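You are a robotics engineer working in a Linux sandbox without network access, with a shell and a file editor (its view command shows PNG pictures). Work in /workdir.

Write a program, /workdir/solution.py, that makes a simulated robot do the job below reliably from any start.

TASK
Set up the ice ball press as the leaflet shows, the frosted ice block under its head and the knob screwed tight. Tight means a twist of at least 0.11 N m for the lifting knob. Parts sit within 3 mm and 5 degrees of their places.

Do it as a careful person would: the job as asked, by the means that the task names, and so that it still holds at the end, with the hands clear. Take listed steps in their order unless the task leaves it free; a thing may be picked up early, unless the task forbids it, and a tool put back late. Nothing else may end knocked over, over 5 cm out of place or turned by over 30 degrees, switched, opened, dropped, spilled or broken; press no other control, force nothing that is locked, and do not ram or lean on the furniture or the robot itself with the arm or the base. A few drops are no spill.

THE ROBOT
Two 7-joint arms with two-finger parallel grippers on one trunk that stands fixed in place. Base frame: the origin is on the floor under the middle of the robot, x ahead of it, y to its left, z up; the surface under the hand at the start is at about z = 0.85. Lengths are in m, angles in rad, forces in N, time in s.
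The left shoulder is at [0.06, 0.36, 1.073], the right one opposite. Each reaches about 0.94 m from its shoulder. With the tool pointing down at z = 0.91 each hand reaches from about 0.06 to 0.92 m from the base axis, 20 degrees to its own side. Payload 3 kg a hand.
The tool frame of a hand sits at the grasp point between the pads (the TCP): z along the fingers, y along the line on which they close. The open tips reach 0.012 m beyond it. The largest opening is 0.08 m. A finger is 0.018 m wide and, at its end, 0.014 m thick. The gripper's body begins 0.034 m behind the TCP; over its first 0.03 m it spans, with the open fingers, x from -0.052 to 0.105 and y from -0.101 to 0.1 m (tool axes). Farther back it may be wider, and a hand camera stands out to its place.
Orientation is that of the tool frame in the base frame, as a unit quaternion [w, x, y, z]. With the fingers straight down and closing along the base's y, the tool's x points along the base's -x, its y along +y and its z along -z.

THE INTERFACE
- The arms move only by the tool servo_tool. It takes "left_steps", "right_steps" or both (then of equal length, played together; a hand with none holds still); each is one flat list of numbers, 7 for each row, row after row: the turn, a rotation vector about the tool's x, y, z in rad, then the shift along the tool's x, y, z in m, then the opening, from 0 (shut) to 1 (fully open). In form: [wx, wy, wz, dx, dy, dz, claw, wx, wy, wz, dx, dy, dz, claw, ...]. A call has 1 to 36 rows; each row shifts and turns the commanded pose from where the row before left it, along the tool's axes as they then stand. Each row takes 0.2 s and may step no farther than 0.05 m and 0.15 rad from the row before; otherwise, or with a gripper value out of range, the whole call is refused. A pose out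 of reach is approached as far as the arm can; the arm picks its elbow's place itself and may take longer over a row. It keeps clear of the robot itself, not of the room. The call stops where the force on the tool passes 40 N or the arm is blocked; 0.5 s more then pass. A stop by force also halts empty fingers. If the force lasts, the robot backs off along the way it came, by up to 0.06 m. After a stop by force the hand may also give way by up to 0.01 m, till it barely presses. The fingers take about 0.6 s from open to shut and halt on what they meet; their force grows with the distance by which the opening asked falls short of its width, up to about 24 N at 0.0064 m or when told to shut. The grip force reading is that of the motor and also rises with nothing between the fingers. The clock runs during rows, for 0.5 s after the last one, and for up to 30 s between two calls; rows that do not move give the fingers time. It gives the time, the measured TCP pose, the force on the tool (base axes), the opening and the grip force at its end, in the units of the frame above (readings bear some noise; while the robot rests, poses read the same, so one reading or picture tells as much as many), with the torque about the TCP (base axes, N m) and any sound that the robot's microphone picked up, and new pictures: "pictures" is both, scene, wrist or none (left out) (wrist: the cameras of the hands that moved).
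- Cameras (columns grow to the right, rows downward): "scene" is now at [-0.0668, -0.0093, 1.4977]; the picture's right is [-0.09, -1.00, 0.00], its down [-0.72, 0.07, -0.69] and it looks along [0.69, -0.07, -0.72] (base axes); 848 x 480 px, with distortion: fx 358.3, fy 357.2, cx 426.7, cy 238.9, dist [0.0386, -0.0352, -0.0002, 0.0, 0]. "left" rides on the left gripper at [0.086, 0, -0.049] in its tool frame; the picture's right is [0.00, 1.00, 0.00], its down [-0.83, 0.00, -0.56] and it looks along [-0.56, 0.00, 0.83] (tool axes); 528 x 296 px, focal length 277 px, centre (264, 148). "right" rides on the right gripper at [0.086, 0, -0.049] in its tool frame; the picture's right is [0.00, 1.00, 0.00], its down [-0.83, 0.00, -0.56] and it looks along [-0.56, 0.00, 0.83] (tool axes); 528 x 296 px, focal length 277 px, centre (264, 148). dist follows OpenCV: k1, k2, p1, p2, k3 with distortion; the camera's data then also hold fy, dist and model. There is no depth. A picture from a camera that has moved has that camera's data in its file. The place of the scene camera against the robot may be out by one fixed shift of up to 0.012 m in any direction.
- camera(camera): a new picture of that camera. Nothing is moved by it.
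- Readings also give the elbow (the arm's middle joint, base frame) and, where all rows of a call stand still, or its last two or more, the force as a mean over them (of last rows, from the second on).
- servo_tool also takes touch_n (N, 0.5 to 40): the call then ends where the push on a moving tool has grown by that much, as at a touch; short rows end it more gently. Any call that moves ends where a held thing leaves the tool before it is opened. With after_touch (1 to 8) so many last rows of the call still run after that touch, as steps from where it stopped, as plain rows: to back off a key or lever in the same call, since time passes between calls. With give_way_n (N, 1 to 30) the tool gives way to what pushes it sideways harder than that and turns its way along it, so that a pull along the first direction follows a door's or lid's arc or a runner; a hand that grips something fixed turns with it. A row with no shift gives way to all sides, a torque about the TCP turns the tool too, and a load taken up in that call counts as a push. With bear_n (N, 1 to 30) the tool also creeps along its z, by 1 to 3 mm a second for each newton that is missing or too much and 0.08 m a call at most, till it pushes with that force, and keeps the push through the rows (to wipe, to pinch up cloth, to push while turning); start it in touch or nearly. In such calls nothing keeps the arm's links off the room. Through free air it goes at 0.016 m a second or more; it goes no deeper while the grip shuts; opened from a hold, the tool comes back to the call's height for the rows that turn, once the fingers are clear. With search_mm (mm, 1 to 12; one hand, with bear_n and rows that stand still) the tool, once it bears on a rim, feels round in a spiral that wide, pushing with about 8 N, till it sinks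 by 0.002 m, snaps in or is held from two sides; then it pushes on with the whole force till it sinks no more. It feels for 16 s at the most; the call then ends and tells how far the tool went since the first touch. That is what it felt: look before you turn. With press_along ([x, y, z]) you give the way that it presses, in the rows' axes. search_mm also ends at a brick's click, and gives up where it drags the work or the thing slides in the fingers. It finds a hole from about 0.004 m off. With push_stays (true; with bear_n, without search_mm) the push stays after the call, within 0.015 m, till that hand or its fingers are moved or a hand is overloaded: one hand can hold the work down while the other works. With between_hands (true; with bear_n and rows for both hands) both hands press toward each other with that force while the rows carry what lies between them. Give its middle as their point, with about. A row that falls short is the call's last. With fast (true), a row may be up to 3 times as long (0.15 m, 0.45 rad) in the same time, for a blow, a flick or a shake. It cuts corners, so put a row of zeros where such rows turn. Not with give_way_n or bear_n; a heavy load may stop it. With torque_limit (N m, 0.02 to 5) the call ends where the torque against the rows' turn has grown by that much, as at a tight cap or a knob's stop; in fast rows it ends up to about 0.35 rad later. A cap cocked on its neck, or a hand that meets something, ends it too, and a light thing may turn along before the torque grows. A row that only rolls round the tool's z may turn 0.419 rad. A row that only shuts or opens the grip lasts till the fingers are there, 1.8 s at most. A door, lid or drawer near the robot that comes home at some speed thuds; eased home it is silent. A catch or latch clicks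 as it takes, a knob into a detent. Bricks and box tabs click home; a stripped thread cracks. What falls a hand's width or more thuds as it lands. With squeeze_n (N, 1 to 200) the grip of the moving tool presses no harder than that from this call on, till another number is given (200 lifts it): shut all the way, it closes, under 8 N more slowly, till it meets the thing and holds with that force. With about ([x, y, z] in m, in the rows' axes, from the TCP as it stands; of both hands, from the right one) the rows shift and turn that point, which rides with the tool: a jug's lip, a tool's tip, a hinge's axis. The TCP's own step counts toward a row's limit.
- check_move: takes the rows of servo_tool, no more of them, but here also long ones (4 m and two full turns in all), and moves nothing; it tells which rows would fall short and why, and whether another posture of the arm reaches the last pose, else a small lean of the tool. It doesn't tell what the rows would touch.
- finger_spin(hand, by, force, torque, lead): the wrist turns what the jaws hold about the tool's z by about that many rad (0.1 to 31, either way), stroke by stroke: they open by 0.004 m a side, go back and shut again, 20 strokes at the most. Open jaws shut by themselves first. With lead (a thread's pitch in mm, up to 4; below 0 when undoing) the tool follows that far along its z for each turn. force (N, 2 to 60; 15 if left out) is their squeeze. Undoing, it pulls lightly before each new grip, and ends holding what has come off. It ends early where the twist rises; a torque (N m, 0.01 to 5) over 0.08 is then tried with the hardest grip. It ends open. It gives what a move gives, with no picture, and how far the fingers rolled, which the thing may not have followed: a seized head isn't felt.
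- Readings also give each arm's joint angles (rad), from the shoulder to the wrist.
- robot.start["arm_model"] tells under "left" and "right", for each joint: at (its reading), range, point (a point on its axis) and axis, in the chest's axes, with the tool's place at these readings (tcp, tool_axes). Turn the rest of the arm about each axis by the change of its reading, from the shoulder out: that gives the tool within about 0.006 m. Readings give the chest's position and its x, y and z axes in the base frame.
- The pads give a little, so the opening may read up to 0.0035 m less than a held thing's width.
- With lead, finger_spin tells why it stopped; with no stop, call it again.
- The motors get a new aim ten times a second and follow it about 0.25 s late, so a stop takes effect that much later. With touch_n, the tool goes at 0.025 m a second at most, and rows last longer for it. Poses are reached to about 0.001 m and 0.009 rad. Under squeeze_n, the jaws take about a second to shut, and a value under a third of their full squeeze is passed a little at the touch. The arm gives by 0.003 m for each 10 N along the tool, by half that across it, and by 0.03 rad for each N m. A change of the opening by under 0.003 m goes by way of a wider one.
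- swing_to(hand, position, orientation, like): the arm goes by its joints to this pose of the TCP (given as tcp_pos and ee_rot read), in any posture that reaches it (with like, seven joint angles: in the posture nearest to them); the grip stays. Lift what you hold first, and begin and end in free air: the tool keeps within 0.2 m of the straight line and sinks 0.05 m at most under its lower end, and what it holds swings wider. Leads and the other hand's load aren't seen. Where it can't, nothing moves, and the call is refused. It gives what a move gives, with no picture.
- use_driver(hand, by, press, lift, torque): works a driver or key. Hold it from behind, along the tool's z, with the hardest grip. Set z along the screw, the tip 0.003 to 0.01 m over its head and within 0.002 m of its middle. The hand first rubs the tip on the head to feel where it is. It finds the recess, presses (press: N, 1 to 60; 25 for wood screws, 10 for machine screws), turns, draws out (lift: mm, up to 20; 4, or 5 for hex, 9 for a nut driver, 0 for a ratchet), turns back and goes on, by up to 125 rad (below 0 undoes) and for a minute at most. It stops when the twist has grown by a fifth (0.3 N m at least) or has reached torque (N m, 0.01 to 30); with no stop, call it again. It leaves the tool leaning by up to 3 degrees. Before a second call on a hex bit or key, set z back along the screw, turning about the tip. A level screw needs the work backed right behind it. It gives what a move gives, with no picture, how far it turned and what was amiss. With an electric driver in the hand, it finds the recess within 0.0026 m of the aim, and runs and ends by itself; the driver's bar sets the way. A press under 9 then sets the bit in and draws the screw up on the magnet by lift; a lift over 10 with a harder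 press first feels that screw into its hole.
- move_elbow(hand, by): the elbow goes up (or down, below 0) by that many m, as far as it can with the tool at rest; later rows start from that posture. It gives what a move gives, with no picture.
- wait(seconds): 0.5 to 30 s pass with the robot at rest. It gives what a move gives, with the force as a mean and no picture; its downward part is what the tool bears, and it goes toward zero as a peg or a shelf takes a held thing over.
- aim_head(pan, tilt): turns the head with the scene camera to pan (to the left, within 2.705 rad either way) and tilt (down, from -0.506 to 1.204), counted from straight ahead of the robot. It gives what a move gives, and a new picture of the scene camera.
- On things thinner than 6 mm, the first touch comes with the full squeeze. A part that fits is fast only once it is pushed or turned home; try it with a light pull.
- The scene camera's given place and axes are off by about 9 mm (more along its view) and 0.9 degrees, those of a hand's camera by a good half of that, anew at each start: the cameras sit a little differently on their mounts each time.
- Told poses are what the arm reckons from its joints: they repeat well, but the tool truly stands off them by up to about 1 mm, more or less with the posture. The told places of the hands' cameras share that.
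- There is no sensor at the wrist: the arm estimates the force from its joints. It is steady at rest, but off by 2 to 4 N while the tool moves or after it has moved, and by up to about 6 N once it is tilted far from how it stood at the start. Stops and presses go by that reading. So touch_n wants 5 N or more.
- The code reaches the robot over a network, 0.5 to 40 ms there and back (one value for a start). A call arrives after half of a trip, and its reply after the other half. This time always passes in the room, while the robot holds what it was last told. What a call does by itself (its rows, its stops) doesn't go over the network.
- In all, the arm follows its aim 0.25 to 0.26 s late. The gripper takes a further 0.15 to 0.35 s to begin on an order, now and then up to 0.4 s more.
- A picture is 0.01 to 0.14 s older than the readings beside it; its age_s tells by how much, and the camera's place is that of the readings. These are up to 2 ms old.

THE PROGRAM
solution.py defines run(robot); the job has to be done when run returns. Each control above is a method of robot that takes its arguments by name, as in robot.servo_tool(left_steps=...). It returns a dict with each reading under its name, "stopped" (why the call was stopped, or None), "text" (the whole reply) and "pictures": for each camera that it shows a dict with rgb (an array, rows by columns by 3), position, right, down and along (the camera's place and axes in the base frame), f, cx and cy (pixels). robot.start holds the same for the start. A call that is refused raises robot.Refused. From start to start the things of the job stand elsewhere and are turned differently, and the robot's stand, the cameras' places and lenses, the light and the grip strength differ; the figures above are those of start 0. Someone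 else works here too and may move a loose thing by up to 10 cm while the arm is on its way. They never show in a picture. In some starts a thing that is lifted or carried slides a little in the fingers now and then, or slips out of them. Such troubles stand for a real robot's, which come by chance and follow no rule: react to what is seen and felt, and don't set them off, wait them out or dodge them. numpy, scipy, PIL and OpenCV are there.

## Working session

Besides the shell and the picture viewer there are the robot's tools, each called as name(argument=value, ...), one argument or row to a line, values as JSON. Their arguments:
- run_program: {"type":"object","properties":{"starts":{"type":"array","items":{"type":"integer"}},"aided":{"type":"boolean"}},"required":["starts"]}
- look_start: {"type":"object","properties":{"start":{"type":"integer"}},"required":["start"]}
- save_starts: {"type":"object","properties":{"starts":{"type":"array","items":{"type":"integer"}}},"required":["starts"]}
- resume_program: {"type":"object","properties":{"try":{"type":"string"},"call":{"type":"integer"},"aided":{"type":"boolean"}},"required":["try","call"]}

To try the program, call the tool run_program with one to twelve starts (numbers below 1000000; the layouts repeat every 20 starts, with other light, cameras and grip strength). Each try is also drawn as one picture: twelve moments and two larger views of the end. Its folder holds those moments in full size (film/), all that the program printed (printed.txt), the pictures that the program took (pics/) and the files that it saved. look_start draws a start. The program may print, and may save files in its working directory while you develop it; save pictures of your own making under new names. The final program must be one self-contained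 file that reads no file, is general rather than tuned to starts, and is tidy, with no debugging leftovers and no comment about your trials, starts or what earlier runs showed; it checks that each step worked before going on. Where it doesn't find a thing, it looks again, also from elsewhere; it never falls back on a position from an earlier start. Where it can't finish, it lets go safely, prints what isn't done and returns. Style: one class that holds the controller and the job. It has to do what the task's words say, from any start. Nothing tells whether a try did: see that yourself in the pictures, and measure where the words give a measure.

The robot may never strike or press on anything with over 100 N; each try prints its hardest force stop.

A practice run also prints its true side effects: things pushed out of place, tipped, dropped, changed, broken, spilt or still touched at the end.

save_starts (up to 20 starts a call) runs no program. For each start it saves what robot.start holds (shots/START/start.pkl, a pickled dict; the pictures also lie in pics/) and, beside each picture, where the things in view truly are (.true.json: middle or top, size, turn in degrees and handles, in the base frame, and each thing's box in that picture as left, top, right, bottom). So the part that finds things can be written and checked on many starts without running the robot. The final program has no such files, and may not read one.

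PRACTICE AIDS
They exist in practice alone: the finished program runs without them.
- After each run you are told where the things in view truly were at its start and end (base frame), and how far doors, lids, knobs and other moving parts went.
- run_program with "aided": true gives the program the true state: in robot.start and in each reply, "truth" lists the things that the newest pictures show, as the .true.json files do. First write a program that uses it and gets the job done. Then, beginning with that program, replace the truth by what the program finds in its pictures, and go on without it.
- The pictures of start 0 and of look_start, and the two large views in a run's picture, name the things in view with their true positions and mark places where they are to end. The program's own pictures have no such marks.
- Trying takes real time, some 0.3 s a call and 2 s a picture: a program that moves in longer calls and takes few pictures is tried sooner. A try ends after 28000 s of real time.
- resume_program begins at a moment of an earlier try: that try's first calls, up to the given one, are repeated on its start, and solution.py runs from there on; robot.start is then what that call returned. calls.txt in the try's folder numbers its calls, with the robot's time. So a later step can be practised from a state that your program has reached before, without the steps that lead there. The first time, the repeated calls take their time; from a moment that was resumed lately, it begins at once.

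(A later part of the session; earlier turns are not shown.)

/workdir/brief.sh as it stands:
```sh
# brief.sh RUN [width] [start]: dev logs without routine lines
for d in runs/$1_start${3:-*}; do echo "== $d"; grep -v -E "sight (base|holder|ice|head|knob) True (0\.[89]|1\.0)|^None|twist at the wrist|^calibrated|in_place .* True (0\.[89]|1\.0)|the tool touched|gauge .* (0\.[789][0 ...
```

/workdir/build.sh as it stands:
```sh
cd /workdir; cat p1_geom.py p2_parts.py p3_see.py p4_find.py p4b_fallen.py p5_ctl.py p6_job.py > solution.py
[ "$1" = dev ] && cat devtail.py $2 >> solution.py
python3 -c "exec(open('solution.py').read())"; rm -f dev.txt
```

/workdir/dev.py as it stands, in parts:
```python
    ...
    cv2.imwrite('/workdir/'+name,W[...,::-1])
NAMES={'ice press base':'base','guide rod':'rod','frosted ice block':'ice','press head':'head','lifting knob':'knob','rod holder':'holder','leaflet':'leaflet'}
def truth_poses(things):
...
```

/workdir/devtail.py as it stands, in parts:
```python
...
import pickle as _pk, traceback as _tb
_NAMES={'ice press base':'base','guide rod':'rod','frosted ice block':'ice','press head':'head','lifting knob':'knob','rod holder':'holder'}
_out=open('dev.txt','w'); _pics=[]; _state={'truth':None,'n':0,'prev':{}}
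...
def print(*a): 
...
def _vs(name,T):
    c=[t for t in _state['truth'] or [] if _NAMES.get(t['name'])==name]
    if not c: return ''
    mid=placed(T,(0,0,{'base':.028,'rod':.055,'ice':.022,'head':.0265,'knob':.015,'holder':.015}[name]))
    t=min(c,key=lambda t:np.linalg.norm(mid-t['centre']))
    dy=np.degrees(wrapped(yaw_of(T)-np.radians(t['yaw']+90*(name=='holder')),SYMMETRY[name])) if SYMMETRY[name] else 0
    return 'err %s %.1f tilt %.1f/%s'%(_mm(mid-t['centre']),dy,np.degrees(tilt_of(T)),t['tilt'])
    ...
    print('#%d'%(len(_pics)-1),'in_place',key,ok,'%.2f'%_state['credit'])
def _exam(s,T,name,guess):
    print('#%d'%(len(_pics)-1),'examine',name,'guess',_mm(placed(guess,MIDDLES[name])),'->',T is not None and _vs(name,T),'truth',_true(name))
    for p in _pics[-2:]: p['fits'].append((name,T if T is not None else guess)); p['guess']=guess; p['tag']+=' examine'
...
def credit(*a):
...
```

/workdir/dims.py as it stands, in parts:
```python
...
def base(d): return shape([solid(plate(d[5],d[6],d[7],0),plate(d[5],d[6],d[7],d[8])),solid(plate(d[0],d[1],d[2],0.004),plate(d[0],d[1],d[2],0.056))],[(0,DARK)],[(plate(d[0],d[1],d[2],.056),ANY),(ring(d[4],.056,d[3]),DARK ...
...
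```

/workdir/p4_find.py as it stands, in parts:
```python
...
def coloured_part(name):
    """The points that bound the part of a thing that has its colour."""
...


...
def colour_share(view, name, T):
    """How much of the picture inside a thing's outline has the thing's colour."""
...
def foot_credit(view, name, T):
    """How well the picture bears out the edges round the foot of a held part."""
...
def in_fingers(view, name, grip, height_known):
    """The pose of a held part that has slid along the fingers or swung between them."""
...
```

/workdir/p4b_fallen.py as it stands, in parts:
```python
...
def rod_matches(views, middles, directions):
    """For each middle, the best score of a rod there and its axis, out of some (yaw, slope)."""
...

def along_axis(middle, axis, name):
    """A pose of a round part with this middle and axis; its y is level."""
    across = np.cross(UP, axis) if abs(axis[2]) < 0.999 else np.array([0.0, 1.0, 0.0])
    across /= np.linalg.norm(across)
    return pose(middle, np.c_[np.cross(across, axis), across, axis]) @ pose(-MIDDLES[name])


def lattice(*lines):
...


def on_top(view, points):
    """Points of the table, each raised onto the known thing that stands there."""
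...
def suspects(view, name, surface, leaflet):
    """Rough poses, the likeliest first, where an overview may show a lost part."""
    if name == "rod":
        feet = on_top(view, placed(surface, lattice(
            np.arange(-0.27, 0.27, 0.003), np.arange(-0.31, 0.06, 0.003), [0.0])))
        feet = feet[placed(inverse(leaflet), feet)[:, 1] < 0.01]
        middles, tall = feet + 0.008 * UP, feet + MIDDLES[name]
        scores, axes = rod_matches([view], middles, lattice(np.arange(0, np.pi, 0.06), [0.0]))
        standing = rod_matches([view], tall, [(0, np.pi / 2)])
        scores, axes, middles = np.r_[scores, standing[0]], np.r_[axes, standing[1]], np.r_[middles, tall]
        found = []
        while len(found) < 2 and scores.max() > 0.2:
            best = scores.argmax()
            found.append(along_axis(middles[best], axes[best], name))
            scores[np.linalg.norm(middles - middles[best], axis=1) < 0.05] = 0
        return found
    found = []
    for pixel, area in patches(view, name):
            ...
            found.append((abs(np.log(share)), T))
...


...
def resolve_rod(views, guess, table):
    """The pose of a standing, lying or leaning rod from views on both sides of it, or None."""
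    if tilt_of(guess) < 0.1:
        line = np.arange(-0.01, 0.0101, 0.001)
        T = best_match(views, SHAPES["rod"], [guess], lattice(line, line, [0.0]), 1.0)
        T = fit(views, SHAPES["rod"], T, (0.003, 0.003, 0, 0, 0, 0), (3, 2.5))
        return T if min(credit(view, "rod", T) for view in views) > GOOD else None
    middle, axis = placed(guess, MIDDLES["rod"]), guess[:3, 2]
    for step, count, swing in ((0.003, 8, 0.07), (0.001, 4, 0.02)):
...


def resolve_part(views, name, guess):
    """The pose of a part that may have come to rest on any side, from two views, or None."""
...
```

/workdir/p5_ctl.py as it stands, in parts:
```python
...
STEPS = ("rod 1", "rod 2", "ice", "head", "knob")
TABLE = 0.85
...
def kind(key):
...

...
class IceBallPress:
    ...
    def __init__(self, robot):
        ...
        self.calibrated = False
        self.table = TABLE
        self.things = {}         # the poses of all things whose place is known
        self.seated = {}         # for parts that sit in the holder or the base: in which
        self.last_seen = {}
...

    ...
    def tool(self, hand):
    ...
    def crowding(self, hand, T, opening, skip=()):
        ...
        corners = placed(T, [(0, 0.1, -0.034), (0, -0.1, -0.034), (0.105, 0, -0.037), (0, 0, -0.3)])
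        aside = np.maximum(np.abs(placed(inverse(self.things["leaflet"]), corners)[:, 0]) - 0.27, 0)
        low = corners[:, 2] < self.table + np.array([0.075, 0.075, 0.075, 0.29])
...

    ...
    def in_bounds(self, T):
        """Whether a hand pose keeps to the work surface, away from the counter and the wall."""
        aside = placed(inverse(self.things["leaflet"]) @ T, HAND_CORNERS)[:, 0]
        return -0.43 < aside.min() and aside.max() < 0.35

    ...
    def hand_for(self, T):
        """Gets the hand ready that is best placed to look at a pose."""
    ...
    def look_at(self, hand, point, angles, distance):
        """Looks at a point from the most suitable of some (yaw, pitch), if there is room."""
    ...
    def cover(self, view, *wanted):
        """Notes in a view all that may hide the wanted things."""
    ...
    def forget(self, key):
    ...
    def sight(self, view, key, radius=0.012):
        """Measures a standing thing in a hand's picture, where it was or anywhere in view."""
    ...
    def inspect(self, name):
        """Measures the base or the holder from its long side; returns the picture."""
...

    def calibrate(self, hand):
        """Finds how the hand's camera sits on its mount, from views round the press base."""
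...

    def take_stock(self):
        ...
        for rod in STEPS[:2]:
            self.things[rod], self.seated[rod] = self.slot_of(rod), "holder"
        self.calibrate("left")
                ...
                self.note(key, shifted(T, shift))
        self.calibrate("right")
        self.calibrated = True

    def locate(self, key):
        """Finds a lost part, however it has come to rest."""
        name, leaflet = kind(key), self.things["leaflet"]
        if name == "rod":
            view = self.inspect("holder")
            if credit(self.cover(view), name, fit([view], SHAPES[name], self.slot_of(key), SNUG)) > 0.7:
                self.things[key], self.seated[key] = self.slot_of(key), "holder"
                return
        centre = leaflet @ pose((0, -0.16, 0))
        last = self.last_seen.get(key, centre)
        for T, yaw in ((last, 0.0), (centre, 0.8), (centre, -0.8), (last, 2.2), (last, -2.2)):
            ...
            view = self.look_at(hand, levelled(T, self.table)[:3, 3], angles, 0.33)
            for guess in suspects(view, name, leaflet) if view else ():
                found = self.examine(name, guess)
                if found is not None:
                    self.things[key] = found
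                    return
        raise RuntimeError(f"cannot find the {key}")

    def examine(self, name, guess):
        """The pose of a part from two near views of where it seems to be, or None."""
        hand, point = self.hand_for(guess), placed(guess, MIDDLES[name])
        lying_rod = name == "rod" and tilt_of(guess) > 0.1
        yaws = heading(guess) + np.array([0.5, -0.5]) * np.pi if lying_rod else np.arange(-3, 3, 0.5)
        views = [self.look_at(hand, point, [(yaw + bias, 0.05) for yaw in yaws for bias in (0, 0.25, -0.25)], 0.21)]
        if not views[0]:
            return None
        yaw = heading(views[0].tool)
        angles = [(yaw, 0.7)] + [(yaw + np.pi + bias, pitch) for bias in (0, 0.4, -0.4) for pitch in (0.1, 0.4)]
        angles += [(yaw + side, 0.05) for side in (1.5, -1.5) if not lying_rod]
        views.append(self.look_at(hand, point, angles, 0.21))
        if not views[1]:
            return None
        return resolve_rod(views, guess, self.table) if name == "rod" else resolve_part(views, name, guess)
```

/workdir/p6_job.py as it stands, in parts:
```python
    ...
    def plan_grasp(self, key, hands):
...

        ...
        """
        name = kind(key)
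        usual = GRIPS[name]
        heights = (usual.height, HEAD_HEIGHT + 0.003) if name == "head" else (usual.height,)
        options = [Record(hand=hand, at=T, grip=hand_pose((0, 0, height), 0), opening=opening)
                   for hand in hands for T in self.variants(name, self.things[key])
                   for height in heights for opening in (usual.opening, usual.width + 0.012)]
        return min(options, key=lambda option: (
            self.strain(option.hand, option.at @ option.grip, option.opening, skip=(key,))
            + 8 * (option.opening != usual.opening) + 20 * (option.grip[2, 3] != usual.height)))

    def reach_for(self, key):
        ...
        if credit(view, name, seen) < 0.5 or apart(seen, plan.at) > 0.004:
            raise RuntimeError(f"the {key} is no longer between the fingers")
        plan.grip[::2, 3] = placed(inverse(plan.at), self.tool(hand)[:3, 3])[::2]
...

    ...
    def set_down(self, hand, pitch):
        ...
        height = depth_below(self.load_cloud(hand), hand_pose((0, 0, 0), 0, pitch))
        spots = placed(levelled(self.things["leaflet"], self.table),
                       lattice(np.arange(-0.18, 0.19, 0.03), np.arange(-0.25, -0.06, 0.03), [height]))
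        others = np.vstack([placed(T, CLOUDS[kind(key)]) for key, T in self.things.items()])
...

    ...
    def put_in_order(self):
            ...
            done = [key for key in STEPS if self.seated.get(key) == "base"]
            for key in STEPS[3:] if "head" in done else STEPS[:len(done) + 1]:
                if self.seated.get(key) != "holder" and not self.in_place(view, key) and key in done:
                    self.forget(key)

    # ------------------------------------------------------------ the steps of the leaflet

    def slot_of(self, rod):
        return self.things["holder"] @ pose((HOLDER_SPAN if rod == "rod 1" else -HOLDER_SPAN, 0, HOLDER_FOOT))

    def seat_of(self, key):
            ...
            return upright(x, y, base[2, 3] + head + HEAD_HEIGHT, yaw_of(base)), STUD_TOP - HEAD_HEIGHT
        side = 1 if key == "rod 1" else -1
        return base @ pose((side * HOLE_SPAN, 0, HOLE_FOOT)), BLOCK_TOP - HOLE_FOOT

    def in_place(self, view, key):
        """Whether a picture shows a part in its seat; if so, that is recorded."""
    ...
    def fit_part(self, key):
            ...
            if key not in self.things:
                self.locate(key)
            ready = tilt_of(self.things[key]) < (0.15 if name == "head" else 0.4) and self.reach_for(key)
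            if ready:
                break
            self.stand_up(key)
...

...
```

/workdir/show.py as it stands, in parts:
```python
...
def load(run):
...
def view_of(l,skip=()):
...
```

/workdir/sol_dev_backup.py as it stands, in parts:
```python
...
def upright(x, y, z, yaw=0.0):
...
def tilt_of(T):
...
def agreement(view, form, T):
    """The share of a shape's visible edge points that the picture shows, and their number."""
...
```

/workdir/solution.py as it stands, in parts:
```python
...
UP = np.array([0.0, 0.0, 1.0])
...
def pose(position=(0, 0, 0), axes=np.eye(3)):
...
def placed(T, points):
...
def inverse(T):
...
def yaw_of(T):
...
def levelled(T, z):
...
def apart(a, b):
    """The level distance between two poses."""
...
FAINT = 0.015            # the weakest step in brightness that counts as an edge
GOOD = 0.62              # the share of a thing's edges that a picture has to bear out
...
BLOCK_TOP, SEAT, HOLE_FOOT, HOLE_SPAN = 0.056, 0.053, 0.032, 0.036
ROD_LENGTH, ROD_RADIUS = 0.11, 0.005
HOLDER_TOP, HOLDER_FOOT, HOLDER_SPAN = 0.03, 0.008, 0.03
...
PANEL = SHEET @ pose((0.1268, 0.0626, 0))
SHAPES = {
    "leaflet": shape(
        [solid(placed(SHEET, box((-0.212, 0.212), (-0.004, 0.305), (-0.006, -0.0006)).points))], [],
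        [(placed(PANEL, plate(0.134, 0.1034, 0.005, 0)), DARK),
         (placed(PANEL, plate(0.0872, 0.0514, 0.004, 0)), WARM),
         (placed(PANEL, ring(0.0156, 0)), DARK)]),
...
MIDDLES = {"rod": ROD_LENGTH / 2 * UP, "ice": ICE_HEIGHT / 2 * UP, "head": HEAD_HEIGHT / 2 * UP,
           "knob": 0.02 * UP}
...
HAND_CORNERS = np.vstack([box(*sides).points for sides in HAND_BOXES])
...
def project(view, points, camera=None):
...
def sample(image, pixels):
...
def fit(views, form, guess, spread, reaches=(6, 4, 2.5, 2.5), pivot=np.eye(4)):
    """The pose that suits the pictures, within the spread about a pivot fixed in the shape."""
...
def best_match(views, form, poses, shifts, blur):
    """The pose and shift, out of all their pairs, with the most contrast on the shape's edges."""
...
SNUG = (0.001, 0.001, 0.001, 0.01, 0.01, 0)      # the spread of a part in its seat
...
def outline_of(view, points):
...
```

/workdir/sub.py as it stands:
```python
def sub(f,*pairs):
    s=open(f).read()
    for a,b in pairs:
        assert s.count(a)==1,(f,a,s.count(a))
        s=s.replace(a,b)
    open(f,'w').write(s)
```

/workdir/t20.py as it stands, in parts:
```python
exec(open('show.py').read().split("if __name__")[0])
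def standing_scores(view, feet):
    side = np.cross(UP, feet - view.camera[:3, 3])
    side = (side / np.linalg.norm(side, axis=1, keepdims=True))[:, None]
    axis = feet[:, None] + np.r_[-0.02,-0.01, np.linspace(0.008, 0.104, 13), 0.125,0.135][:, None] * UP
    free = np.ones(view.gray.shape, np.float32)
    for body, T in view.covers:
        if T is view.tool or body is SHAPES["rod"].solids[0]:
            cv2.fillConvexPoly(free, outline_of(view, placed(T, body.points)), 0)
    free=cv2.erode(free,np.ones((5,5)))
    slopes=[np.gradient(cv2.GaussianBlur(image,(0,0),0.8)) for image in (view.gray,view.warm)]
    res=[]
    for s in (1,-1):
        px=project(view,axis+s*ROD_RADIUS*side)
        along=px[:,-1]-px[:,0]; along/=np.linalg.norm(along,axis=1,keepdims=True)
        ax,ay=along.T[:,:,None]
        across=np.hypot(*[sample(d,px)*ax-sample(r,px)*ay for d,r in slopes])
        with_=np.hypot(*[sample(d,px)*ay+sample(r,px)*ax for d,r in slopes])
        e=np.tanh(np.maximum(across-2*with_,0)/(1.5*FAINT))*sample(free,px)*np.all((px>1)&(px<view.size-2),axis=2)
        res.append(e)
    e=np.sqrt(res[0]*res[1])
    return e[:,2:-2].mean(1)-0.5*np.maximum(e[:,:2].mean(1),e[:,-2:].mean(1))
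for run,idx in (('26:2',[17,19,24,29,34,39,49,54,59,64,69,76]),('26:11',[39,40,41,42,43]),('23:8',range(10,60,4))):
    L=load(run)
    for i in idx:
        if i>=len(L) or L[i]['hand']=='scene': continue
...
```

```bash
cd /workdir && python3 - <<'E'
from sub import sub
s=open('p4b_fallen.py').read()
a=s.index("        middles, tall = feet"); b=s.index("    found = []\n    for pixel, area in patches")
s=s[:a]+'''        scores = standing_scores(view, feet)
        found = [pose(feet[scores.argmax()])] if scores.max() > 0.55 else []
        middles = feet + 0.008 * UP
        scores, axes = rod_matches([view], middles, lattice(np.arange(0, np.pi, 0.06), [0.0]))
        for _ in range(2):
            best = scores.argmax()
            if scores[best] > 0.2:
                found.append(along_axis(middles[best], axes[best], name))
            scores[np.linalg.norm(middles - middles[best], axis=1) < 0.05] = 0
        return found
'''+s[b:]
s=s.replace('''def along_axis(''','''def standing_scores(view, feet):
    """How clearly a picture shows both sides of a rod that stands on each of the feet."""
    free = np.ones(view.gray.shape, np.float32)
    for body, T in view.covers:
        if T is view.tool or body is SHAPES["rod"].solids[0]:
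            cv2.fillConvexPoly(free, outline_of(view, placed(T, body.points)), 0)
    free = cv2.erode(free, np.ones((5, 5)), borderValue=0)
    slopes = [np.gradient(cv2.GaussianBlur(image, (0, 0), 0.8)) for image in (view.gray, view.warm)]
    side = np.cross(UP, feet - view.camera[:3, 3])
    side *= ROD_RADIUS / np.linalg.norm(side, axis=1, keepdims=True)
    heights = np.r_[-0.02, -0.01, np.linspace(0.008, 0.104, 13), 0.125, 0.135]
    shown = 1.0
    for foot in (feet + side, feet - side):
        pixels = project(view, foot[:, None] + heights[:, None] * UP)
        way = pixels[:, -1] - pixels[:, 0]
        x, y = (way / np.linalg.norm(way, axis=1, keepdims=True)).T[:, :, None]
        steps = [(sample(down, pixels), sample(right, pixels)) for down, right in slopes]
        across = np.hypot(*[down * x - right * y for down, right in steps])
        along = np.hypot(*[down * y + right * x for down, right in steps])
        shown = shown * np.sqrt(np.tanh(np.maximum(across - 2 * along, 0) / (1.5 * FAINT)) * sample(free, pixels))
    return shown[:, 2:-2].mean(1) - 0.5 * np.maximum(shown[:, :2].mean(1), shown[:, -2:].mean(1))


def along_axis(''',1)
s=s.replace('''        line = np.arange(-0.01, 0.0101, 0.001)
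        T = best_match(views, SHAPES["rod"], [guess], lattice(line, line, [0.0]), 1.0)
''','''        line = np.arange(-0.016, 0.0161, 0.001)
        T = best_match(views, SHAPES["rod"], [guess], lattice(line, line, [0.0]), 1.0)
''')
s=s.replace('''        return T if min(credit(view, "rod", T) for view in views) > GOOD else None
''','''        credits = [credit(view, "rod", T) for view in views]
        if min(credits) < 0.5 or np.mean(credits) < GOOD:
            return None
        return pose(on_top(views[0], levelled(T, table)[None, :3, 3])[0])
''')
open('p4b_fallen.py','w').write(s)
sub('p5_ctl.py',
('''        self.table = TABLE
''','''        self.table = TABLE
        self.surface = None      # the middle of the work surface's back edge
'''),
('''np.abs(placed(inverse(self.things["leaflet"]), corners)[:, 0])''','''np.abs(placed(inverse(self.surface), corners)[:, 0])'''),
('''placed(inverse(self.things["leaflet"]) @ T, HAND_CORNERS)''','''placed(inverse(self.surface) @ T, HAND_CORNERS)'''),
('''        self.calibrate("right")
        self.calibrated = True
''','''        self.surface = self.things["leaflet"]
        self.calibrate("right")
        self.check_leaflet()
        self.surface = levelled(self.things["leaflet"], self.table)
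        self.calibrated = True
'''),
('''    def calibrate(self, hand):''','''    def check_leaflet(self):
        """Measures the leaflet from near by; it stands loose, and a falling part may push it."""
        panel = self.things["leaflet"] @ PANEL
        angles = [(yaw_of(panel) + np.pi / 2 + bias, -0.1) for bias in (0, 0.3, -0.3)]
        view = self.look_at(self.hand_for(panel), panel[:3, 3], angles, 0.28)
        if view:
            self.sight(view, "leaflet", 0.06)

    def calibrate(self, hand):'''),
('''        name, leaflet = kind(key), self.things["leaflet"]
        if name == "rod":
            view = self.inspect("holder")
            if credit(self.cover(view), name, fit([view], SHAPES[name], self.slot_of(key), SNUG)) > 0.7:
                self.things[key], self.seated[key] = self.slot_of(key), "holder"
                return
        centre = leaflet @ pose((0, -0.16, 0))
''','''        name = kind(key)
        for support in ("holder", "base") if name == "rod" else ():
            view = self.cover(self.inspect(support))
            socket = self.sockets(key)[support]
            if credit(view, name, fit([view], SHAPES[name], socket, SNUG)) > 0.55 and self.examine(key, socket):
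                return
        self.check_leaflet()
        centre = self.surface @ pose((0, -0.16, 0))
'''),
('''            for guess in suspects(view, name, leaflet) if view else ():
                found = self.examine(name, guess)
                if found is not None:
                    self.things[key] = found
                    return
''','''            guesses = suspects(view, name, self.surface, self.things["leaflet"]) if view else ()
            if any(self.examine(key, guess) for guess in guesses):
                return
'''),
('''    def examine(self, name, guess):
        """The pose of a part from two near views of where it seems to be, or None."""
        hand, point = self.hand_for(guess), placed(guess, MIDDLES[name])
''','''    def examine(self, key, guess):
        """Whether two near views find a part where it seems to be; if so, its pose is recorded."""
        name = kind(key)
        hand, point = self.hand_for(guess), placed(guess, MIDDLES[name])
'''),
('''        if not views[0]:
            return None
''','''        if not views[0]:
            return False
'''),
('''        angles = [(yaw, 0.7)] + [(yaw + np.pi + bias, pitch) for bias in (0, 0.4, -0.4) for pitch in (0.1, 0.4)]
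        angles += [(yaw + side, 0.05) for side in (1.5, -1.5) if not lying_rod]
''','''        angles = [(yaw + side, 0.05) for side in (1.1, -1.1, 1.5, -1.5, 1.9, -1.9) if not lying_rod]
        if lying_rod or name != "rod":
            angles += [(yaw, 0.7)] + [(yaw + np.pi + bias, pitch) for bias in (0, 0.4, -0.4) for pitch in (0.1, 0.4)]
'''),
('''        if not views[1]:
            return None
        return resolve_rod(views, guess, self.table) if name == "rod" else resolve_part(views, name, guess)
''','''        if not views[1]:
            return False
        T = resolve_rod(views, guess, self.table) if name == "rod" else resolve_part(views, name, guess)
        if T is None:
            return False
        self.things[key] = T
        if name == "rod" and not lying_rod:
            for rod in STEPS[:2]:
                for support, socket in self.sockets(rod).items():
                    if apart(T, socket) < 0.004:
                        self.things[key] = socket
                        if support == "holder" or rod == key:
                            self.seated[key] = support
        return True
'''),
('''self.slot_of(rod), "holder"''','''self.sockets(rod)["holder"], "holder"'''),
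)
sub('p6_job.py',
('''placed(levelled(self.things["leaflet"], self.table),
                       lattice(np.arange(-0.18, 0.19, 0.03), np.arange(-0.25, -0.06, 0.03), [height]))''',
'''placed(self.surface, lattice(np.arange(-0.18, 0.19, 0.03), np.arange(-0.25, -0.06, 0.03), [height]))'''),
('''            for key in STEPS[3:] if "head" in done else STEPS[:len(done) + 1]:
                if self.seated.get(key) != "holder" and not self.in_place(view, key) and key in done:
                    self.forget(key)
''','''            for key in STEPS[3:] if "head" in done else STEPS[:len(done) + 1]:
                if (key in done or kind(key) != "rod") and not self.in_place(view, key) and key in done:
                    self.forget(key)
'''),
('''    def slot_of(self, rod):
        return self.things["holder"] @ pose((HOLDER_SPAN if rod == "rod 1" else -HOLDER_SPAN, 0, HOLDER_FOOT))
''','''    def sockets(self, rod):
        """The poses of a rod in the holder and in the base."""
        side = 1 if rod == "rod 1" else -1
        return {"holder": self.things["holder"] @ pose((side * HOLDER_SPAN, 0, HOLDER_FOOT)),
                "base": self.things["base"] @ pose((side * HOLE_SPAN, 0, HOLE_FOOT))}
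'''),
('''        side = 1 if key == "rod 1" else -1
        return base @ pose((side * HOLE_SPAN, 0, HOLE_FOOT)), BLOCK_TOP - HOLE_FOOT
''','''        return self.sockets(key)["base"], BLOCK_TOP - HOLE_FOOT
'''),
('''                self.locate(key)
''','''                self.locate(key)
            if self.seated.get(key) == "base":
                return None
'''),
('''            raise RuntimeError(f"the {key} is no longer between the fingers")''','''            if name == "rod":
                self.forget(key)
            raise RuntimeError(f"the {key} is no longer between the fingers")'''),
)
sub('devtail.py',
('''def _exam(s,T,name,guess):
''','''def _exam(s,ok,key,guess):
    name=kind(key); T=s.things[key] if ok else None
'''),
("'rod holder':'holder'}","'rod holder':'holder','leaflet':'leaflet'}"),
("mid=placed(T,(0,0,{'base'","mid=placed(T,(0,.097*(name=='leaflet'),{'leaflet':.133,'base'"),
)
E
sh build.sh dev; grep -n slot_of solution.py
```

```text
(no output)
```

run_program(
  starts=[20,21,22,23],
  aided=true,
)

```text
start 20: the program ran to its end; ended at 489 s after 245 calls; force stops 0; side effects: none; picture: runs/027_start20/film.png
truly, at the start (base frame, m): ice press base middle [0.567, -0.059, 0.878], turned -78.0 degrees; guide rod middle [0.563, 0.139, 0.913], turned -77.0 degrees; guide rod middle [0.621, 0.152, 0.913], turned -77.0 degrees; frosted ice block middle [0.447, 0.078, 0.872], turned -124.0 degrees; press head middle [0.629, -0.23, 0.876], turned -89.0 degrees; lifting knob middle [0.495, -0.196, 0.865], turned 86.0 degrees; kettle lid middle [0.709, -0.565, 1.125], turned to -0.0 degrees (shut 0.0, open 82.0); mug middle [0.448, -0.5, 0.957], turned -120.0 degrees; rod holder middle [0.592, 0.146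, 0.865], turned -77.0 degrees; kettle middle [0.708, -0.593, 1.024], turned -90.0 degrees; kettle base middle [0.708, -0.562, 0.921], turned -90.0 degrees; kettle switch middle [0.612, -0.617, 0.948], turned to 0.0 degrees (shut 0.0, open 14.0); leaflet middle [0.792, -0.068, 0.983], turned -86.0 degrees
truly, at the end (base frame, m): ice press base middle [0.567, -0.059, 0.878], turned -78.0 degrees; guide rod middle [0.574, -0.094, 0.937], turned -44.0 degrees; guide rod middle [0.558, -0.024, 0.937], turned -38.0 degrees; frosted ice block middle [0.566, -0.059, 0.925], turned 173.0 degrees; press head middle [0.565, -0.059, 0.97], turned -77.0 degrees; lifting knob middle [0.565, -0.059, 1.001], turned 58.0 degrees; mug middle [0.448, -0.5, 0.957], turned -120.0 degrees; rod holder middle [0.592, 0.146, 0.865], turned -77.0 degrees; kettle switch middle [0.612, -0.617, 0.948], turned to 0.0 degrees (shut 0.0, open 14.0)
truly, parts that move: kettle lid turns from 0 (shut) to 82 (open) degrees: -0 at the start, -0 to -0 on the way, -0 at the end; kettle switch turns from 0 (shut) to 14 (open) degrees: 0 at the start, 0 to 0 on the way, 0 at the end

start 21: the program ran to its end; ended at 668 s after 382 calls; force stops 0; side effects: none; picture: runs/027_start21/film.png
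truly, at the start (base frame, m): ice press base middle [0.602, 0.11, 0.878], turned 1.0 degrees; guide rod middle [0.527, 0.243, 0.913], turned -87.0 degrees; guide rod middle [0.587, 0.247, 0.913], turned -87.0 degrees; frosted ice block middle [0.62, -0.052, 0.872], turned 125.0 degrees; press head middle [0.616, -0.181, 0.876], turned -31.0 degrees; lifting knob middle [0.503, -0.03, 0.865], turned 33.0 degrees; mug middle [0.498, -0.4, 0.957], turned -120.0 degrees; rod holder middle [0.557, 0.245, 0.865], turned -87.0 degrees; kettle lid middle [0.759, -0.465, 1.125], turned to -0.0 degrees (shut 0.0, open 82.0); leaflet middle [0.849, 0.03, 0.983], turned -90.0 degrees; kettle switch middle [0.661, -0.517, 0.948], turned to 0.0 degrees (shut 0.0, open 14.0); kettle middle [0.758, -0.493, 1.024], turned -90.0 degrees; kettle base middle [0.758, -0.462, 0.921], turned -90.0 degrees
truly, at the end (base frame, m): ice press base middle [0.602, 0.11, 0.878], turned 1.0 degrees; guide rod middle [0.566, 0.109, 0.937], turned -168.0 degrees; guide rod middle [0.638, 0.111, 0.937], turned -167.0 degrees; frosted ice block middle [0.601, 0.111, 0.925], turned 107.0 degrees; press head middle [0.602, 0.11, 0.97], turned 0.0 degrees; lifting knob middle [0.602, 0.11, 1.001], turned 107.0 degrees; mug middle [0.498, -0.4, 0.957], turned -120.0 degrees; rod holder middle [0.557, 0.245, 0.865], turned -87.0 degrees; kettle switch middle [0.661, -0.517, 0.948], turned to 0.0 degrees (shut 0.0, open 14.0); kettle lid middle [0.759, -0.465, 1.125], turned to -0.0 degrees (shut 0.0, open 82.0); kettle middle [0.758, -0.493, 1.024], turned -90.0 degrees; mug middle [0.538, -0.7, 0.957], turned -70.0 degrees
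truly, parts that move: kettle lid turns from 0 (shut) to 82 (open) degrees: -0 at the start, -0 to -0 on the way, -0 at the end; kettle switch turns from 0 (shut) to 14 (open) degrees: 0 at the start, 0 to 0 on the way, 0 at the end; under counter fridge door turns from 0 (shut) to 112 (open) degrees: 0 at the start, 0 to 0 on the way, 0 at the end

start 22: the program ran to its end; ended at 702 s after 396 calls; force stops 0; side effects: none; picture: runs/027_start22/film.png
truly, at the start (base frame, m): ice press base middle [0.571, 0.09, 0.878], turned 29.0 degrees; guide rod middle [0.54, 0.243, 0.913], turned -99.0 degrees; guide rod middle [0.6, 0.233, 0.913], turned -99.0 degrees; frosted ice block middle [0.416, 0.144, 0.872], turned -65.0 degrees; press head middle [0.575, -0.081, 0.876], turned -103.0 degrees; lifting knob middle [0.46, -0.118, 0.865], turned -74.0 degrees; rod holder middle [0.57, 0.238, 0.865], turned -99.0 degrees; mug middle [0.448, -0.4, 0.957], turned -120.0 degrees; leaflet middle [0.792, -0.012, 0.983], turned -90.0 degrees; kettle lid middle [0.709, -0.465, 1.125], turned to -0.0 degrees (shut 0.0, open 82.0); kettle middle [0.708, -0.493, 1.024], turned -90.0 degrees; kettle base middle [0.708, -0.462, 0.921], turned -90.0 degrees
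truly, at the end (base frame, m): ice press base middle [0.571, 0.09, 0.878], turned 29.0 degrees; guide rod middle [0.602, 0.107, 0.937], turned -140.0 degrees; guide rod middle [0.54, 0.072, 0.937], turned -140.0 degrees; frosted ice block middle [0.572, 0.09, 0.925], turned -27.0 degrees; press head middle [0.57, 0.09, 0.97], turned -150.0 degrees; lifting knob middle [0.57, 0.09, 1.001], turned 15.0 degrees; mug middle [0.448, -0.4, 0.957], turned -120.0 degrees; kettle lid middle [0.709, -0.465, 1.125], turned to -0.0 degrees (shut 0.0, open 82.0); rod holder middle [0.57, 0.238, 0.865], turned -99.0 degrees; kettle switch middle [0.612, -0.517, 0.948], turned to 0.0 degrees (shut 0.0, open 14.0); kettle middle [0.708, -0.493, 1.024], turned -90.0 degrees; mug middle [0.488, -0.7, 0.957], turned -70.0 degrees; kettle base middle [0.708, -0.462, 0.921], turned -90.0 degrees
truly, parts that move: kettle lid turns from 0 (shut) to 82 (open) degrees: -0 at the start, -0 to -0 on the way, -0 at the end; kettle switch turns from 0 (shut) to 14 (open) degrees: 0 at the start, 0 to 0 on the way, 0 at the end

start 23: the program ran to its end; ended at 423 s after 200 calls; force stops 0; side effects: none; picture: runs/027_start23/film.png
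truly, at the start (base frame, m): ice press base middle [0.51, 0.069, 0.878], turned -121.0 degrees; guide rod middle [0.423, 0.271, 0.913], turned -87.0 degrees; guide rod middle [0.483, 0.275, 0.913], turned -87.0 degrees; frosted ice block middle [0.491, -0.116, 0.872], turned 16.0 degrees; press head middle [0.343, 0.023, 0.876], turned 61.0 degrees; lifting knob middle [0.547, 0.236, 0.865], turned -102.0 degrees; rod holder middle [0.453, 0.273, 0.865], turned -87.0 degrees; kettle lid middle [0.659, -0.415, 1.125], turned to -0.0 degrees (shut 0.0, open 82.0); mug middle [0.398, -0.35, 0.957], turned -120.0 degrees; leaflet middle [0.731, 0.049, 0.983], turned -86.0 degrees; kettle middle [0.658, -0.443, 1.024], turned -90.0 degrees; kettle base middle [0.658, -0.412, 0.921], turned -90.0 degrees; kettle switch middle [0.561, -0.467, 0.948], turned to 0.0 degrees (shut 0.0, open 14.0)
truly, at the end (base frame, m): ice press base middle [0.51, 0.069, 0.878], turned -121.0 degrees; guide rod middle [0.491, 0.038, 0.937], turned -110.0 degrees; guide rod middle [0.528, 0.1, 0.937], turned -110.0 degrees; frosted ice block middle [0.509, 0.068, 0.925], turned 60.0 degrees; press head middle [0.51, 0.069, 0.97], turned 58.0 degrees; lifting knob middle [0.51, 0.069, 1.001], turned -78.0 degrees; mug middle [0.398, -0.35, 0.957], turned -120.0 degrees; kettle lid middle [0.659, -0.415, 1.125], turned to -0.0 degrees (shut 0.0, open 82.0); kettle switch middle [0.561, -0.467, 0.948], turned to 0.0 degrees (shut 0.0, open 14.0); rod holder middle [0.452, 0.273, 0.865], turned -87.0 degrees; kettle middle [0.658, -0.443, 1.024], turned -90.0 degrees; mug middle [0.438, -0.65, 0.957], turned -70.0 degrees; kettle base middle [0.658, -0.412, 0.921], turned -90.0 degrees
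truly, parts that move: kettle lid turns from 0 (shut) to 82 (open) degrees: -0 at the start, -0 to -0 on the way, -0 at the end; kettle switch turns from 0 (shut) to 14 (open) degrees: 0 at the start, 0 to 0 on the way, 0 at the end; under counter fridge door turns from 0 (shut) to 112 (open) degrees: 0 at the start, 0 to 0 on the way, 0 at the end
```

```bash
cd /workdir; sh brief.sh 027 170 '*' 30
```

```text
== runs/027_start20
#11 r sight leaflet True 1.00 err [0.4, 1.3, 0.1] -0.3 tilt 0.0/0
rod 1 height 1.1
rod 2 height 22.8
rod 2 height 22.6
rod 2 height 22.7
rod 2 height 20.8
rod 2 height -1.1
#21 in_place rod 2 True 0.72
ice height 0.6
head height -0.0
knob height 12.6
knob height 12.5
  [213 servo_tool t=274.5] ['the right tool went since the first touch: [-0.0023, -0.0004, -0.0035]']
knob height 9.2
The press is set up and the knob is tight.
== runs/027_start21
#11 r sight leaflet True 1.00 err [2.5, 0.4, -0.3] -0.2 tilt 0.0/0
rod 1 height 0.0
rod 2 height 23.3
rod 2 height 23.2
rod 2 height 22.9
rod 2 height 23.5
rod 2 height 23.2
rod 2 height 23.2
rod 2 height 23.4
rod 2 height 23.1
rod 2 height 23.3
#21 l gauge rod 2 0.55 err [-0.6, 4.7, 23.3] 0.0 tilt 6.9/1 true in tool [0.4, 0.1, 61.5] tilt 1
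rod 2 height 26.7
rod 2 height 22.5
rod 2 height 22.0
rod 2 height -0.2
  [175 servo_tool t=206.7] ['stopped in row 1 (right hand): the held thing left the tool; the commanded pose is now the measured one']
Trouble: the ice slipped out of the fingers
#26 in_place rod 2 True 0.72
#26 in_place ice False 0.00
#27 r sight leaflet True 1.00 err [2.5, 0.5, -0.3] -0.2 tilt 0.0/0
#30 examine ice guess [622.7, -51.8, 871.7] -> err [1.0, 0.1, -0.4] 0.0 tilt 0.2/0 truth [([0.62, -0.052, 0.872], 0)]
ice height -0.3
  [250 servo_tool t=303.9] ['heard: thud', 'stopped in row 11 (right hand): the held thing left the tool; the commanded pose is now the measured one']
Trouble: the head slipped out of the fingers
#37 in_place head False 0.00
#38 r sight leaflet True 1.00 err [2.5, 0.6, -0.3] -0.2 tilt 0.0/0
#41 examine head guess [606.1, -104.6, 871.7] -> err [1.5, 0.4, -0.0] -1.0 tilt 0.3/0 truth [([0.609, -0.101, 0.876], 0)]
  [295 servo_tool t=373.0] ['stopped in row 8 (right hand): the held thing left the tool; the commanded pose is now the measured one']
Trouble: the head slipped out of the fingers
== runs/027_start22
#11 r sight leaflet True 1.00 err [1.0, 1.5, 0.8] 0.7 tilt 0.0/0
rod 1 height 0.1
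rod 2 height -0.2
Trouble: the ice is no longer between the fingers
#22 in_place ice False 0.00
ice height 0.4
Trouble: the head slipped out of the fingers
#30 in_place rod 1 True 0.76
#30 in_place head False 0.00
#31 r sight leaflet True 1.00 err [0.9, 1.2, 0.8] 0.7 tilt 0.0/0
#34 examine head guess [580.8, -80.5, 872.8] -> err [0.5, -0.0, 0.4] 0.0 tilt 0.3/0 truth [([0.575, -0.081, 0.876], 0)]
#37 r gauge head 0.66 err [0.3, -0.1, 0.6] 0.4 tilt 0.2/1 true in tool [0.2, -0.1, 8.4] tilt 1
head height -0.2
knob height 7.9
#44 in_place knob False 0.00
Trouble: the press does not look as it should
#45 in_place knob False 0.00
#46 r sight leaflet True 1.00 err [0.9, 1.4, 0.8] 0.7 tilt 0.0/0
#49 examine knob guess [664.4, 58.3, 872.8] -> False truth [([0.573, 0.09, 1.001], 0)]
#52 examine knob guess [398.5, 189.9, 872.8] -> False truth [([0.573, 0.09, 1.001], 0)]
#55 examine knob guess [574.2, 177.0, 872.8] -> False truth [([0.573, 0.09, 1.001], 0)]
#58 examine knob guess [733.3, 293.8, 872.8] -> False truth [([0.573, 0.09, 1.001], 0)]
#61 examine knob guess [580.3, -24.0, 872.8] -> False truth [([0.573, 0.09, 1.001], 0)]
#63 examine knob guess [790.6, 200.7, 872.8] -> False truth [([0.573, 0.09, 1.001], 0)]
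Trouble: cannot find the knob
#64 in_place head True 0.78
The press is set up and the knob is tight.
== runs/027_start23
#11 r sight leaflet True 1.00 err [1.4, 1.3, -0.4] 0.2 tilt 0.0/0
rod 1 height -0.1
rod 2 height 0.1
ice height -0.1
head height -0.3
knob height 7.7
The press is set up and the knob is tight.
```

```bash
cd /workdir && grep -E "^#1[5-9]|^#2[0-3]|rod . height" runs/027_start21/dev.txt | cut -c1-150; echo; grep -E "^#(1[5-9]|2[0-1]|29|3[0-9])|rod . height|knob h" runs/027_start20/dev.txt | cut -c1-150; python3 show.py 27:22 "[43,44,45,64]" 2 "(100,20,460,296)"
```

```text
rod 1 height 0.0
#15 in_place rod 1 True 0.98
#16 l sight holder True 1.00 err [-0.1, -0.8, -0.3] 0.8 tilt 0.0/0
#18 l sight base True 0.95 err [-0.2, -0.4, -0.3] 0.6 tilt 0.0/0
#18 l gauge rod 2 0.91 err [0.3, 0.9, 22.9] 0.0 tilt 0.1/0 true in tool [-0.3, -0.3, 62.3] tilt 0
rod 2 height 23.3
rod 2 height 23.2
rod 2 height 22.9
#19 l sight base True 0.93 err [-0.5, -0.6, -0.3] 0.5 tilt 0.0/0
#19 l gauge rod 2 0.91 err [-0.3, 0.5, 23.7] 0.0 tilt 0.2/0 true in tool [0.1, 0.3, 62.7] tilt 0
rod 2 height 23.5
rod 2 height 23.2
rod 2 height 23.2
#20 l sight base True 0.94 err [-0.5, -0.6, -0.3] 0.6 tilt 0.0/0
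#20 l gauge rod 2 0.92 err [0.2, -0.2, 23.7] 0.0 tilt 0.3/1 true in tool [0.7, -0.0, 62.4] tilt 1
rod 2 height 23.4
rod 2 height 23.1
rod 2 height 23.3
#21 l sight base True 0.94 err [-0.6, -0.7, -0.3] 0.6 tilt 0.0/0
#21 l gauge rod 2 0.55 err [-0.6, 4.7, 23.3] 0.0 tilt 6.9/1 true in tool [0.4, 0.1, 61.5] tilt 1
rod 2 height 26.7
#22 l sight base True 0.96 err [-0.7, -0.6, -0.3] 0.6 tilt 0.0/0
#22 l gauge rod 2 0.82 err [-0.3, 0.7, -0.6] 0.0 tilt 2.1/1 true in tool [2.9, 0.0, 40.6] tilt 1
rod 2 height 22.5
rod 2 height 22.0
rod 2 height -0.2
#23 in_place rod 2 True 0.96

#15 l sight base True 0.98 err [-0.5, 0.6, 0.1] -0.2 tilt 0.0/0
#15 l gauge rod 1 0.89 err [-0.2, -0.2, 1.4] 0.0 tilt 0.2/0 true in tool [-0.6, 0.1, 38.6] tilt 0
rod 1 height 1.1
#16 in_place rod 1 True 0.92
#17 l sight holder True 0.97 err [0.2, -0.2, 0.1] 0.1 tilt 0.0/0
#19 l sight base True 0.98 err [-0.7, 0.4, 0.1] -0.3 tilt 0.0/0
#19 l gauge rod 2 0.88 err [0.3, 0.6, -1.3] 0.0 tilt 0.6/0 true in tool [0.1, -0.5, 38.9] tilt 0
rod 2 height 22.8
rod 2 height 22.6
rod 2 height 22.7
#20 l sight base True 0.98 err [-0.9, 0.2, 0.1] -0.3 tilt 0.0/0
#20 l gauge rod 2 0.81 err [0.1, 0.4, -1.0] 0.0 tilt 0.1/1 true in tool [-0.1, -0.3, 39.1] tilt 1
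rod 2 height 20.8
rod 2 height -1.1
#21 in_place rod 2 True 0.72
#29 in_place head True 1.00
#30 r sight knob True 0.95 err [-0.1, -0.1, 0.1] 14.4 tilt 0.0/0
#32 r sight head True 1.00 err [-0.2, 0.7, 0.6] -0.7 tilt 0.6/0
#32 r gauge knob 0.96 err [-1.6, -0.3, 1.8] -14.9 tilt 1.7/1 true in tool [-0.5, -0.0, 10.3] tilt 1
knob height 12.6
#33 r sight head True 0.99 err [0.0, 0.7, 0.7] -0.6 tilt 0.5/0
#33 r gauge knob 0.94 err [-1.0, -0.2, 1.4] -14.9 tilt 0.2/2 true in tool [0.2, -0.0, 10.0] tilt 2
knob height 12.5
knob height 9.2
#34 in_place head True 0.99
#34 in_place knob True 0.90
#35 r sight base True 1.00 err [-1.1, 0.1, 0.1] -0.2 tilt 0.0/0
#35 in_place head True 0.99
#35 in_place knob True 0.96
#36 r sight base True 0.99 err [-0.6, -0.1, 0.1] -0.3 tilt 0.0/0
#36 in_place head True 0.99
#36 in_place knob True 1.00
```

View /workdir/v/a.png

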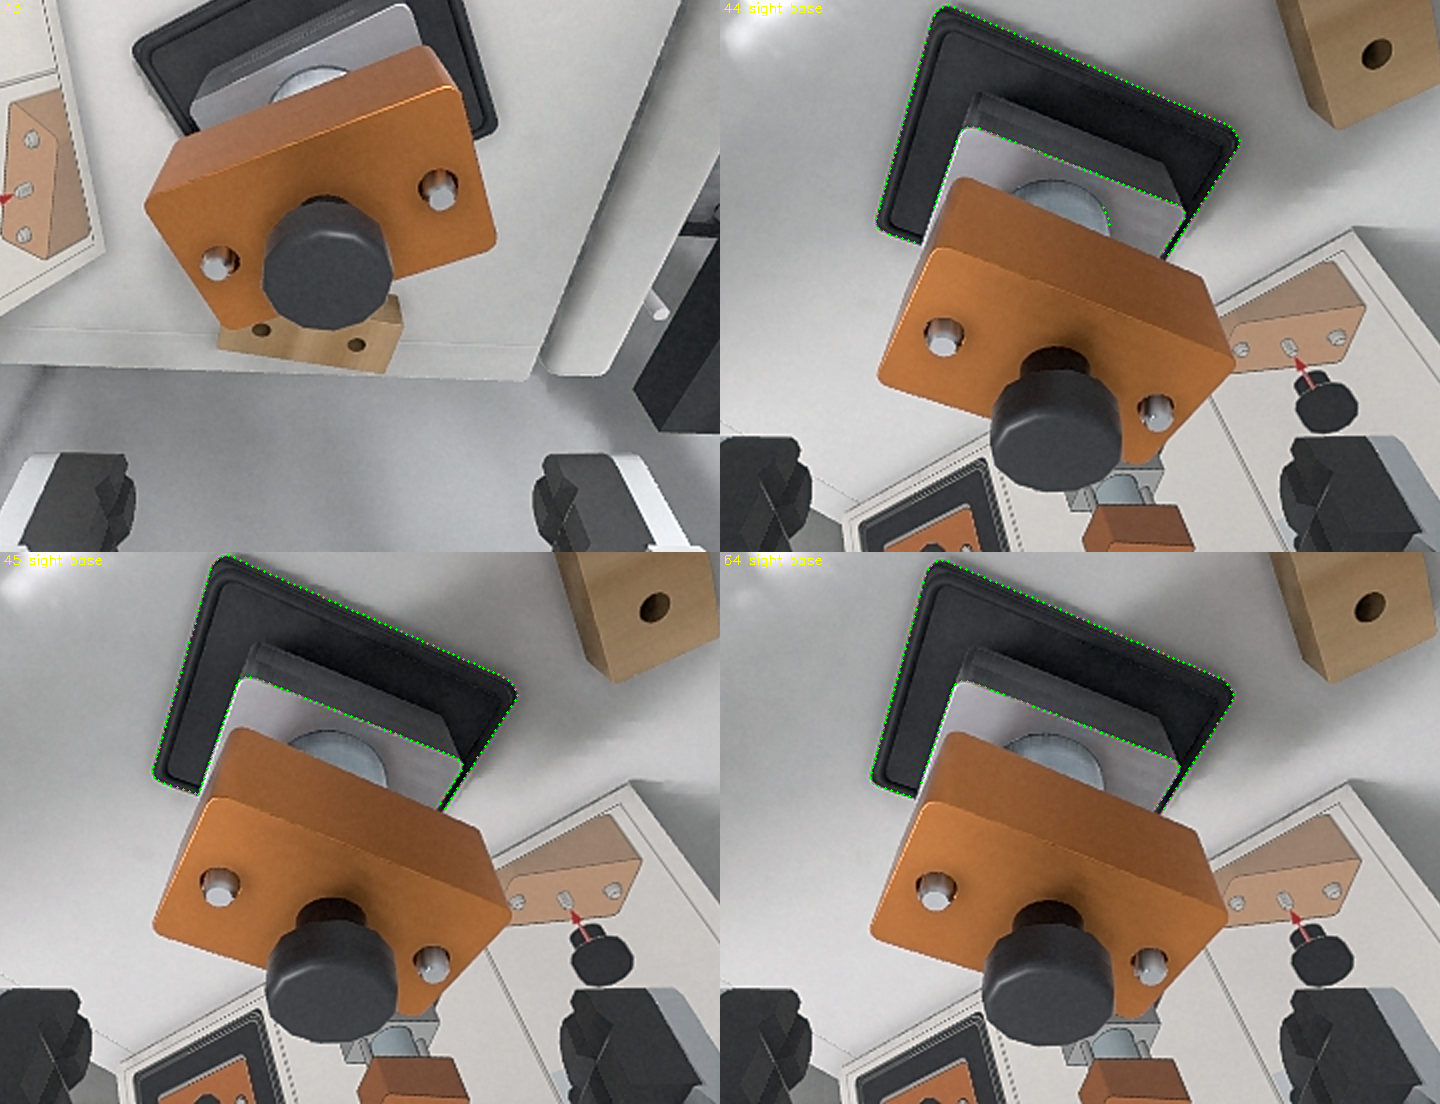

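```bash
cd /workdir
cat > t21.py <<'E'
exec(open('show.py').read().split("if __name__")[0])
L=load('27:22')
for i in (43,44,45,64):
    l=L[i]; v=view_of(l,['knob']); h=l['things']['head']
    t=[t for t in l['truth'] if 'knob' in t['name']][0]
    T=upright(*t['centre'][:2],.986,np.radians(t['yaw']+15))
    T=fit([v],SHAPES['knob'],T,(.001,.001,.001,.01,.01,.05))
    inside=np.zeros(v.gray.shape,np.uint8); cv2.fillConvexPoly(inside,outline_of(v,placed(T,coloured_part('knob'))),1)
    print(i,agreement(v,SHAPES['knob'],T),colour_share(v,'knob',T),np.percentile(v.gray[inside>0],[10,50,90]),T[:3,3],h[:3,3],np.degrees(tilt_of(h)))
# knob gauge
for d in sorted(glob.glob('runs/02[3-7]*')+glob.glob('runs/019*')):
    try: L=pickle.load(open(d+'/log.pkl','rb'))
    except: continue
    for i,l in enumerate(L):
        if 'gauge knob' in l['tag']:
            v=view_of(l,['knob']); g=l['held'][1]; name='knob'
            stayed=fit([v],SHAPES[name],v.tool@inverse(g),(0.0007,0.0005,0,0,0,0.005),(3,2.5),g)
            slid=in_fingers(v,name,g,False)
            t=[t for t in l['truth'] if 'knob' in t['name']][0]
            e=lambda T:((placed(T,(0,0,.015))-t['centre'])@v.tool[:3,:3]*1000).round(1)
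            print(d[5:],i,[('%.2f %.2f'%(foot_credit(v,name,T),credit(v,name,T)),e(T).tolist(),round(float(np.degrees(tilt_of(T))),1)) for T in (stayed,slid)],t['tilt'])
E
python3 t21.py
```

```text
43 (np.float64(1.0), 59) 0.8918918918918919 [0.2434 0.2683 0.2952] [0.5726 0.0901 0.9866] [0.5709 0.0892 0.9447] 0.1072731148364339
44 (np.float64(1.0), 57) 0.6666666666666666 [0.1451 0.2648 0.297 ] [0.5729 0.0901 0.987 ] [0.5724 0.0904 0.9447] 0.07210106402374983
45 (np.float64(0.9824561403508771), 57) 0.0 [0.1487 0.2676 0.2987] [0.5728 0.0902 0.9869] [0.574  0.0897 0.9445] 0.3108735520795053
64 (np.float64(0.9827586206896551), 58) 0.5 [0.1519 0.2693 0.3057] [0.573  0.0902 0.9868] [0.5739 0.0897 0.9445] 0.31496008104158624
019_start18 30 [('1.00 0.94', [0.1, -1.1, 0.2], 0.3), ('1.00 0.98', [0.4, -1.1, -0.2], 0.5)] 0
023_start13 46 [('1.00 1.00', [0.4, 0.4, 0.2], 0.3), ('1.00 1.00', [2.6, 0.3, -2.0], 0.5)] 0
023_start7 38 [('1.00 0.96', [0.6, -0.3, 0.1], 0.3), ('1.00 1.00', [1.0, -0.3, -0.4], 1.6)] 0
023_start7 39 [('1.00 0.94', [0.6, -0.0, 0.7], 0.3), ('1.00 0.98', [0.8, 0.0, 0.4], 0.8)] 1
023_start8 51 [('0.96 1.00', [0.8, 0.1, 0.9], 0.5), ('0.98 0.98', [1.5, 0.1, 0.2], 0.9)] 0
027_start20 32 [('0.81 0.72', [-0.4, 0.1, 0.3], 0.2), ('0.89 0.96', [1.7, 0.0, -1.8], 1.7)] 1
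027_start20 33 [('0.85 0.94', [0.9, 0.0, -1.5], 0.2), ('0.85 0.94', [1.6, -0.0, -2.1], 0.6)] 2
027_start21 55 [('1.00 1.00', [-0.0, -1.1, 0.5], 0.1), ('1.00 1.00', [2.0, -1.1, -1.6], 0.3)] 0
027_start22 42 [('1.00 1.00', [0.9, 0.7, -0.9], 0.3), ('1.00 1.00', [2.1, 0.6, -2.0], 2.0)] 0
027_start23 33 [('1.00 0.96', [0.9, 0.0, 0.4], 0.4), ('0.85 0.78', [-2.7, -0.1, 3.9], 2.3)] 0
```

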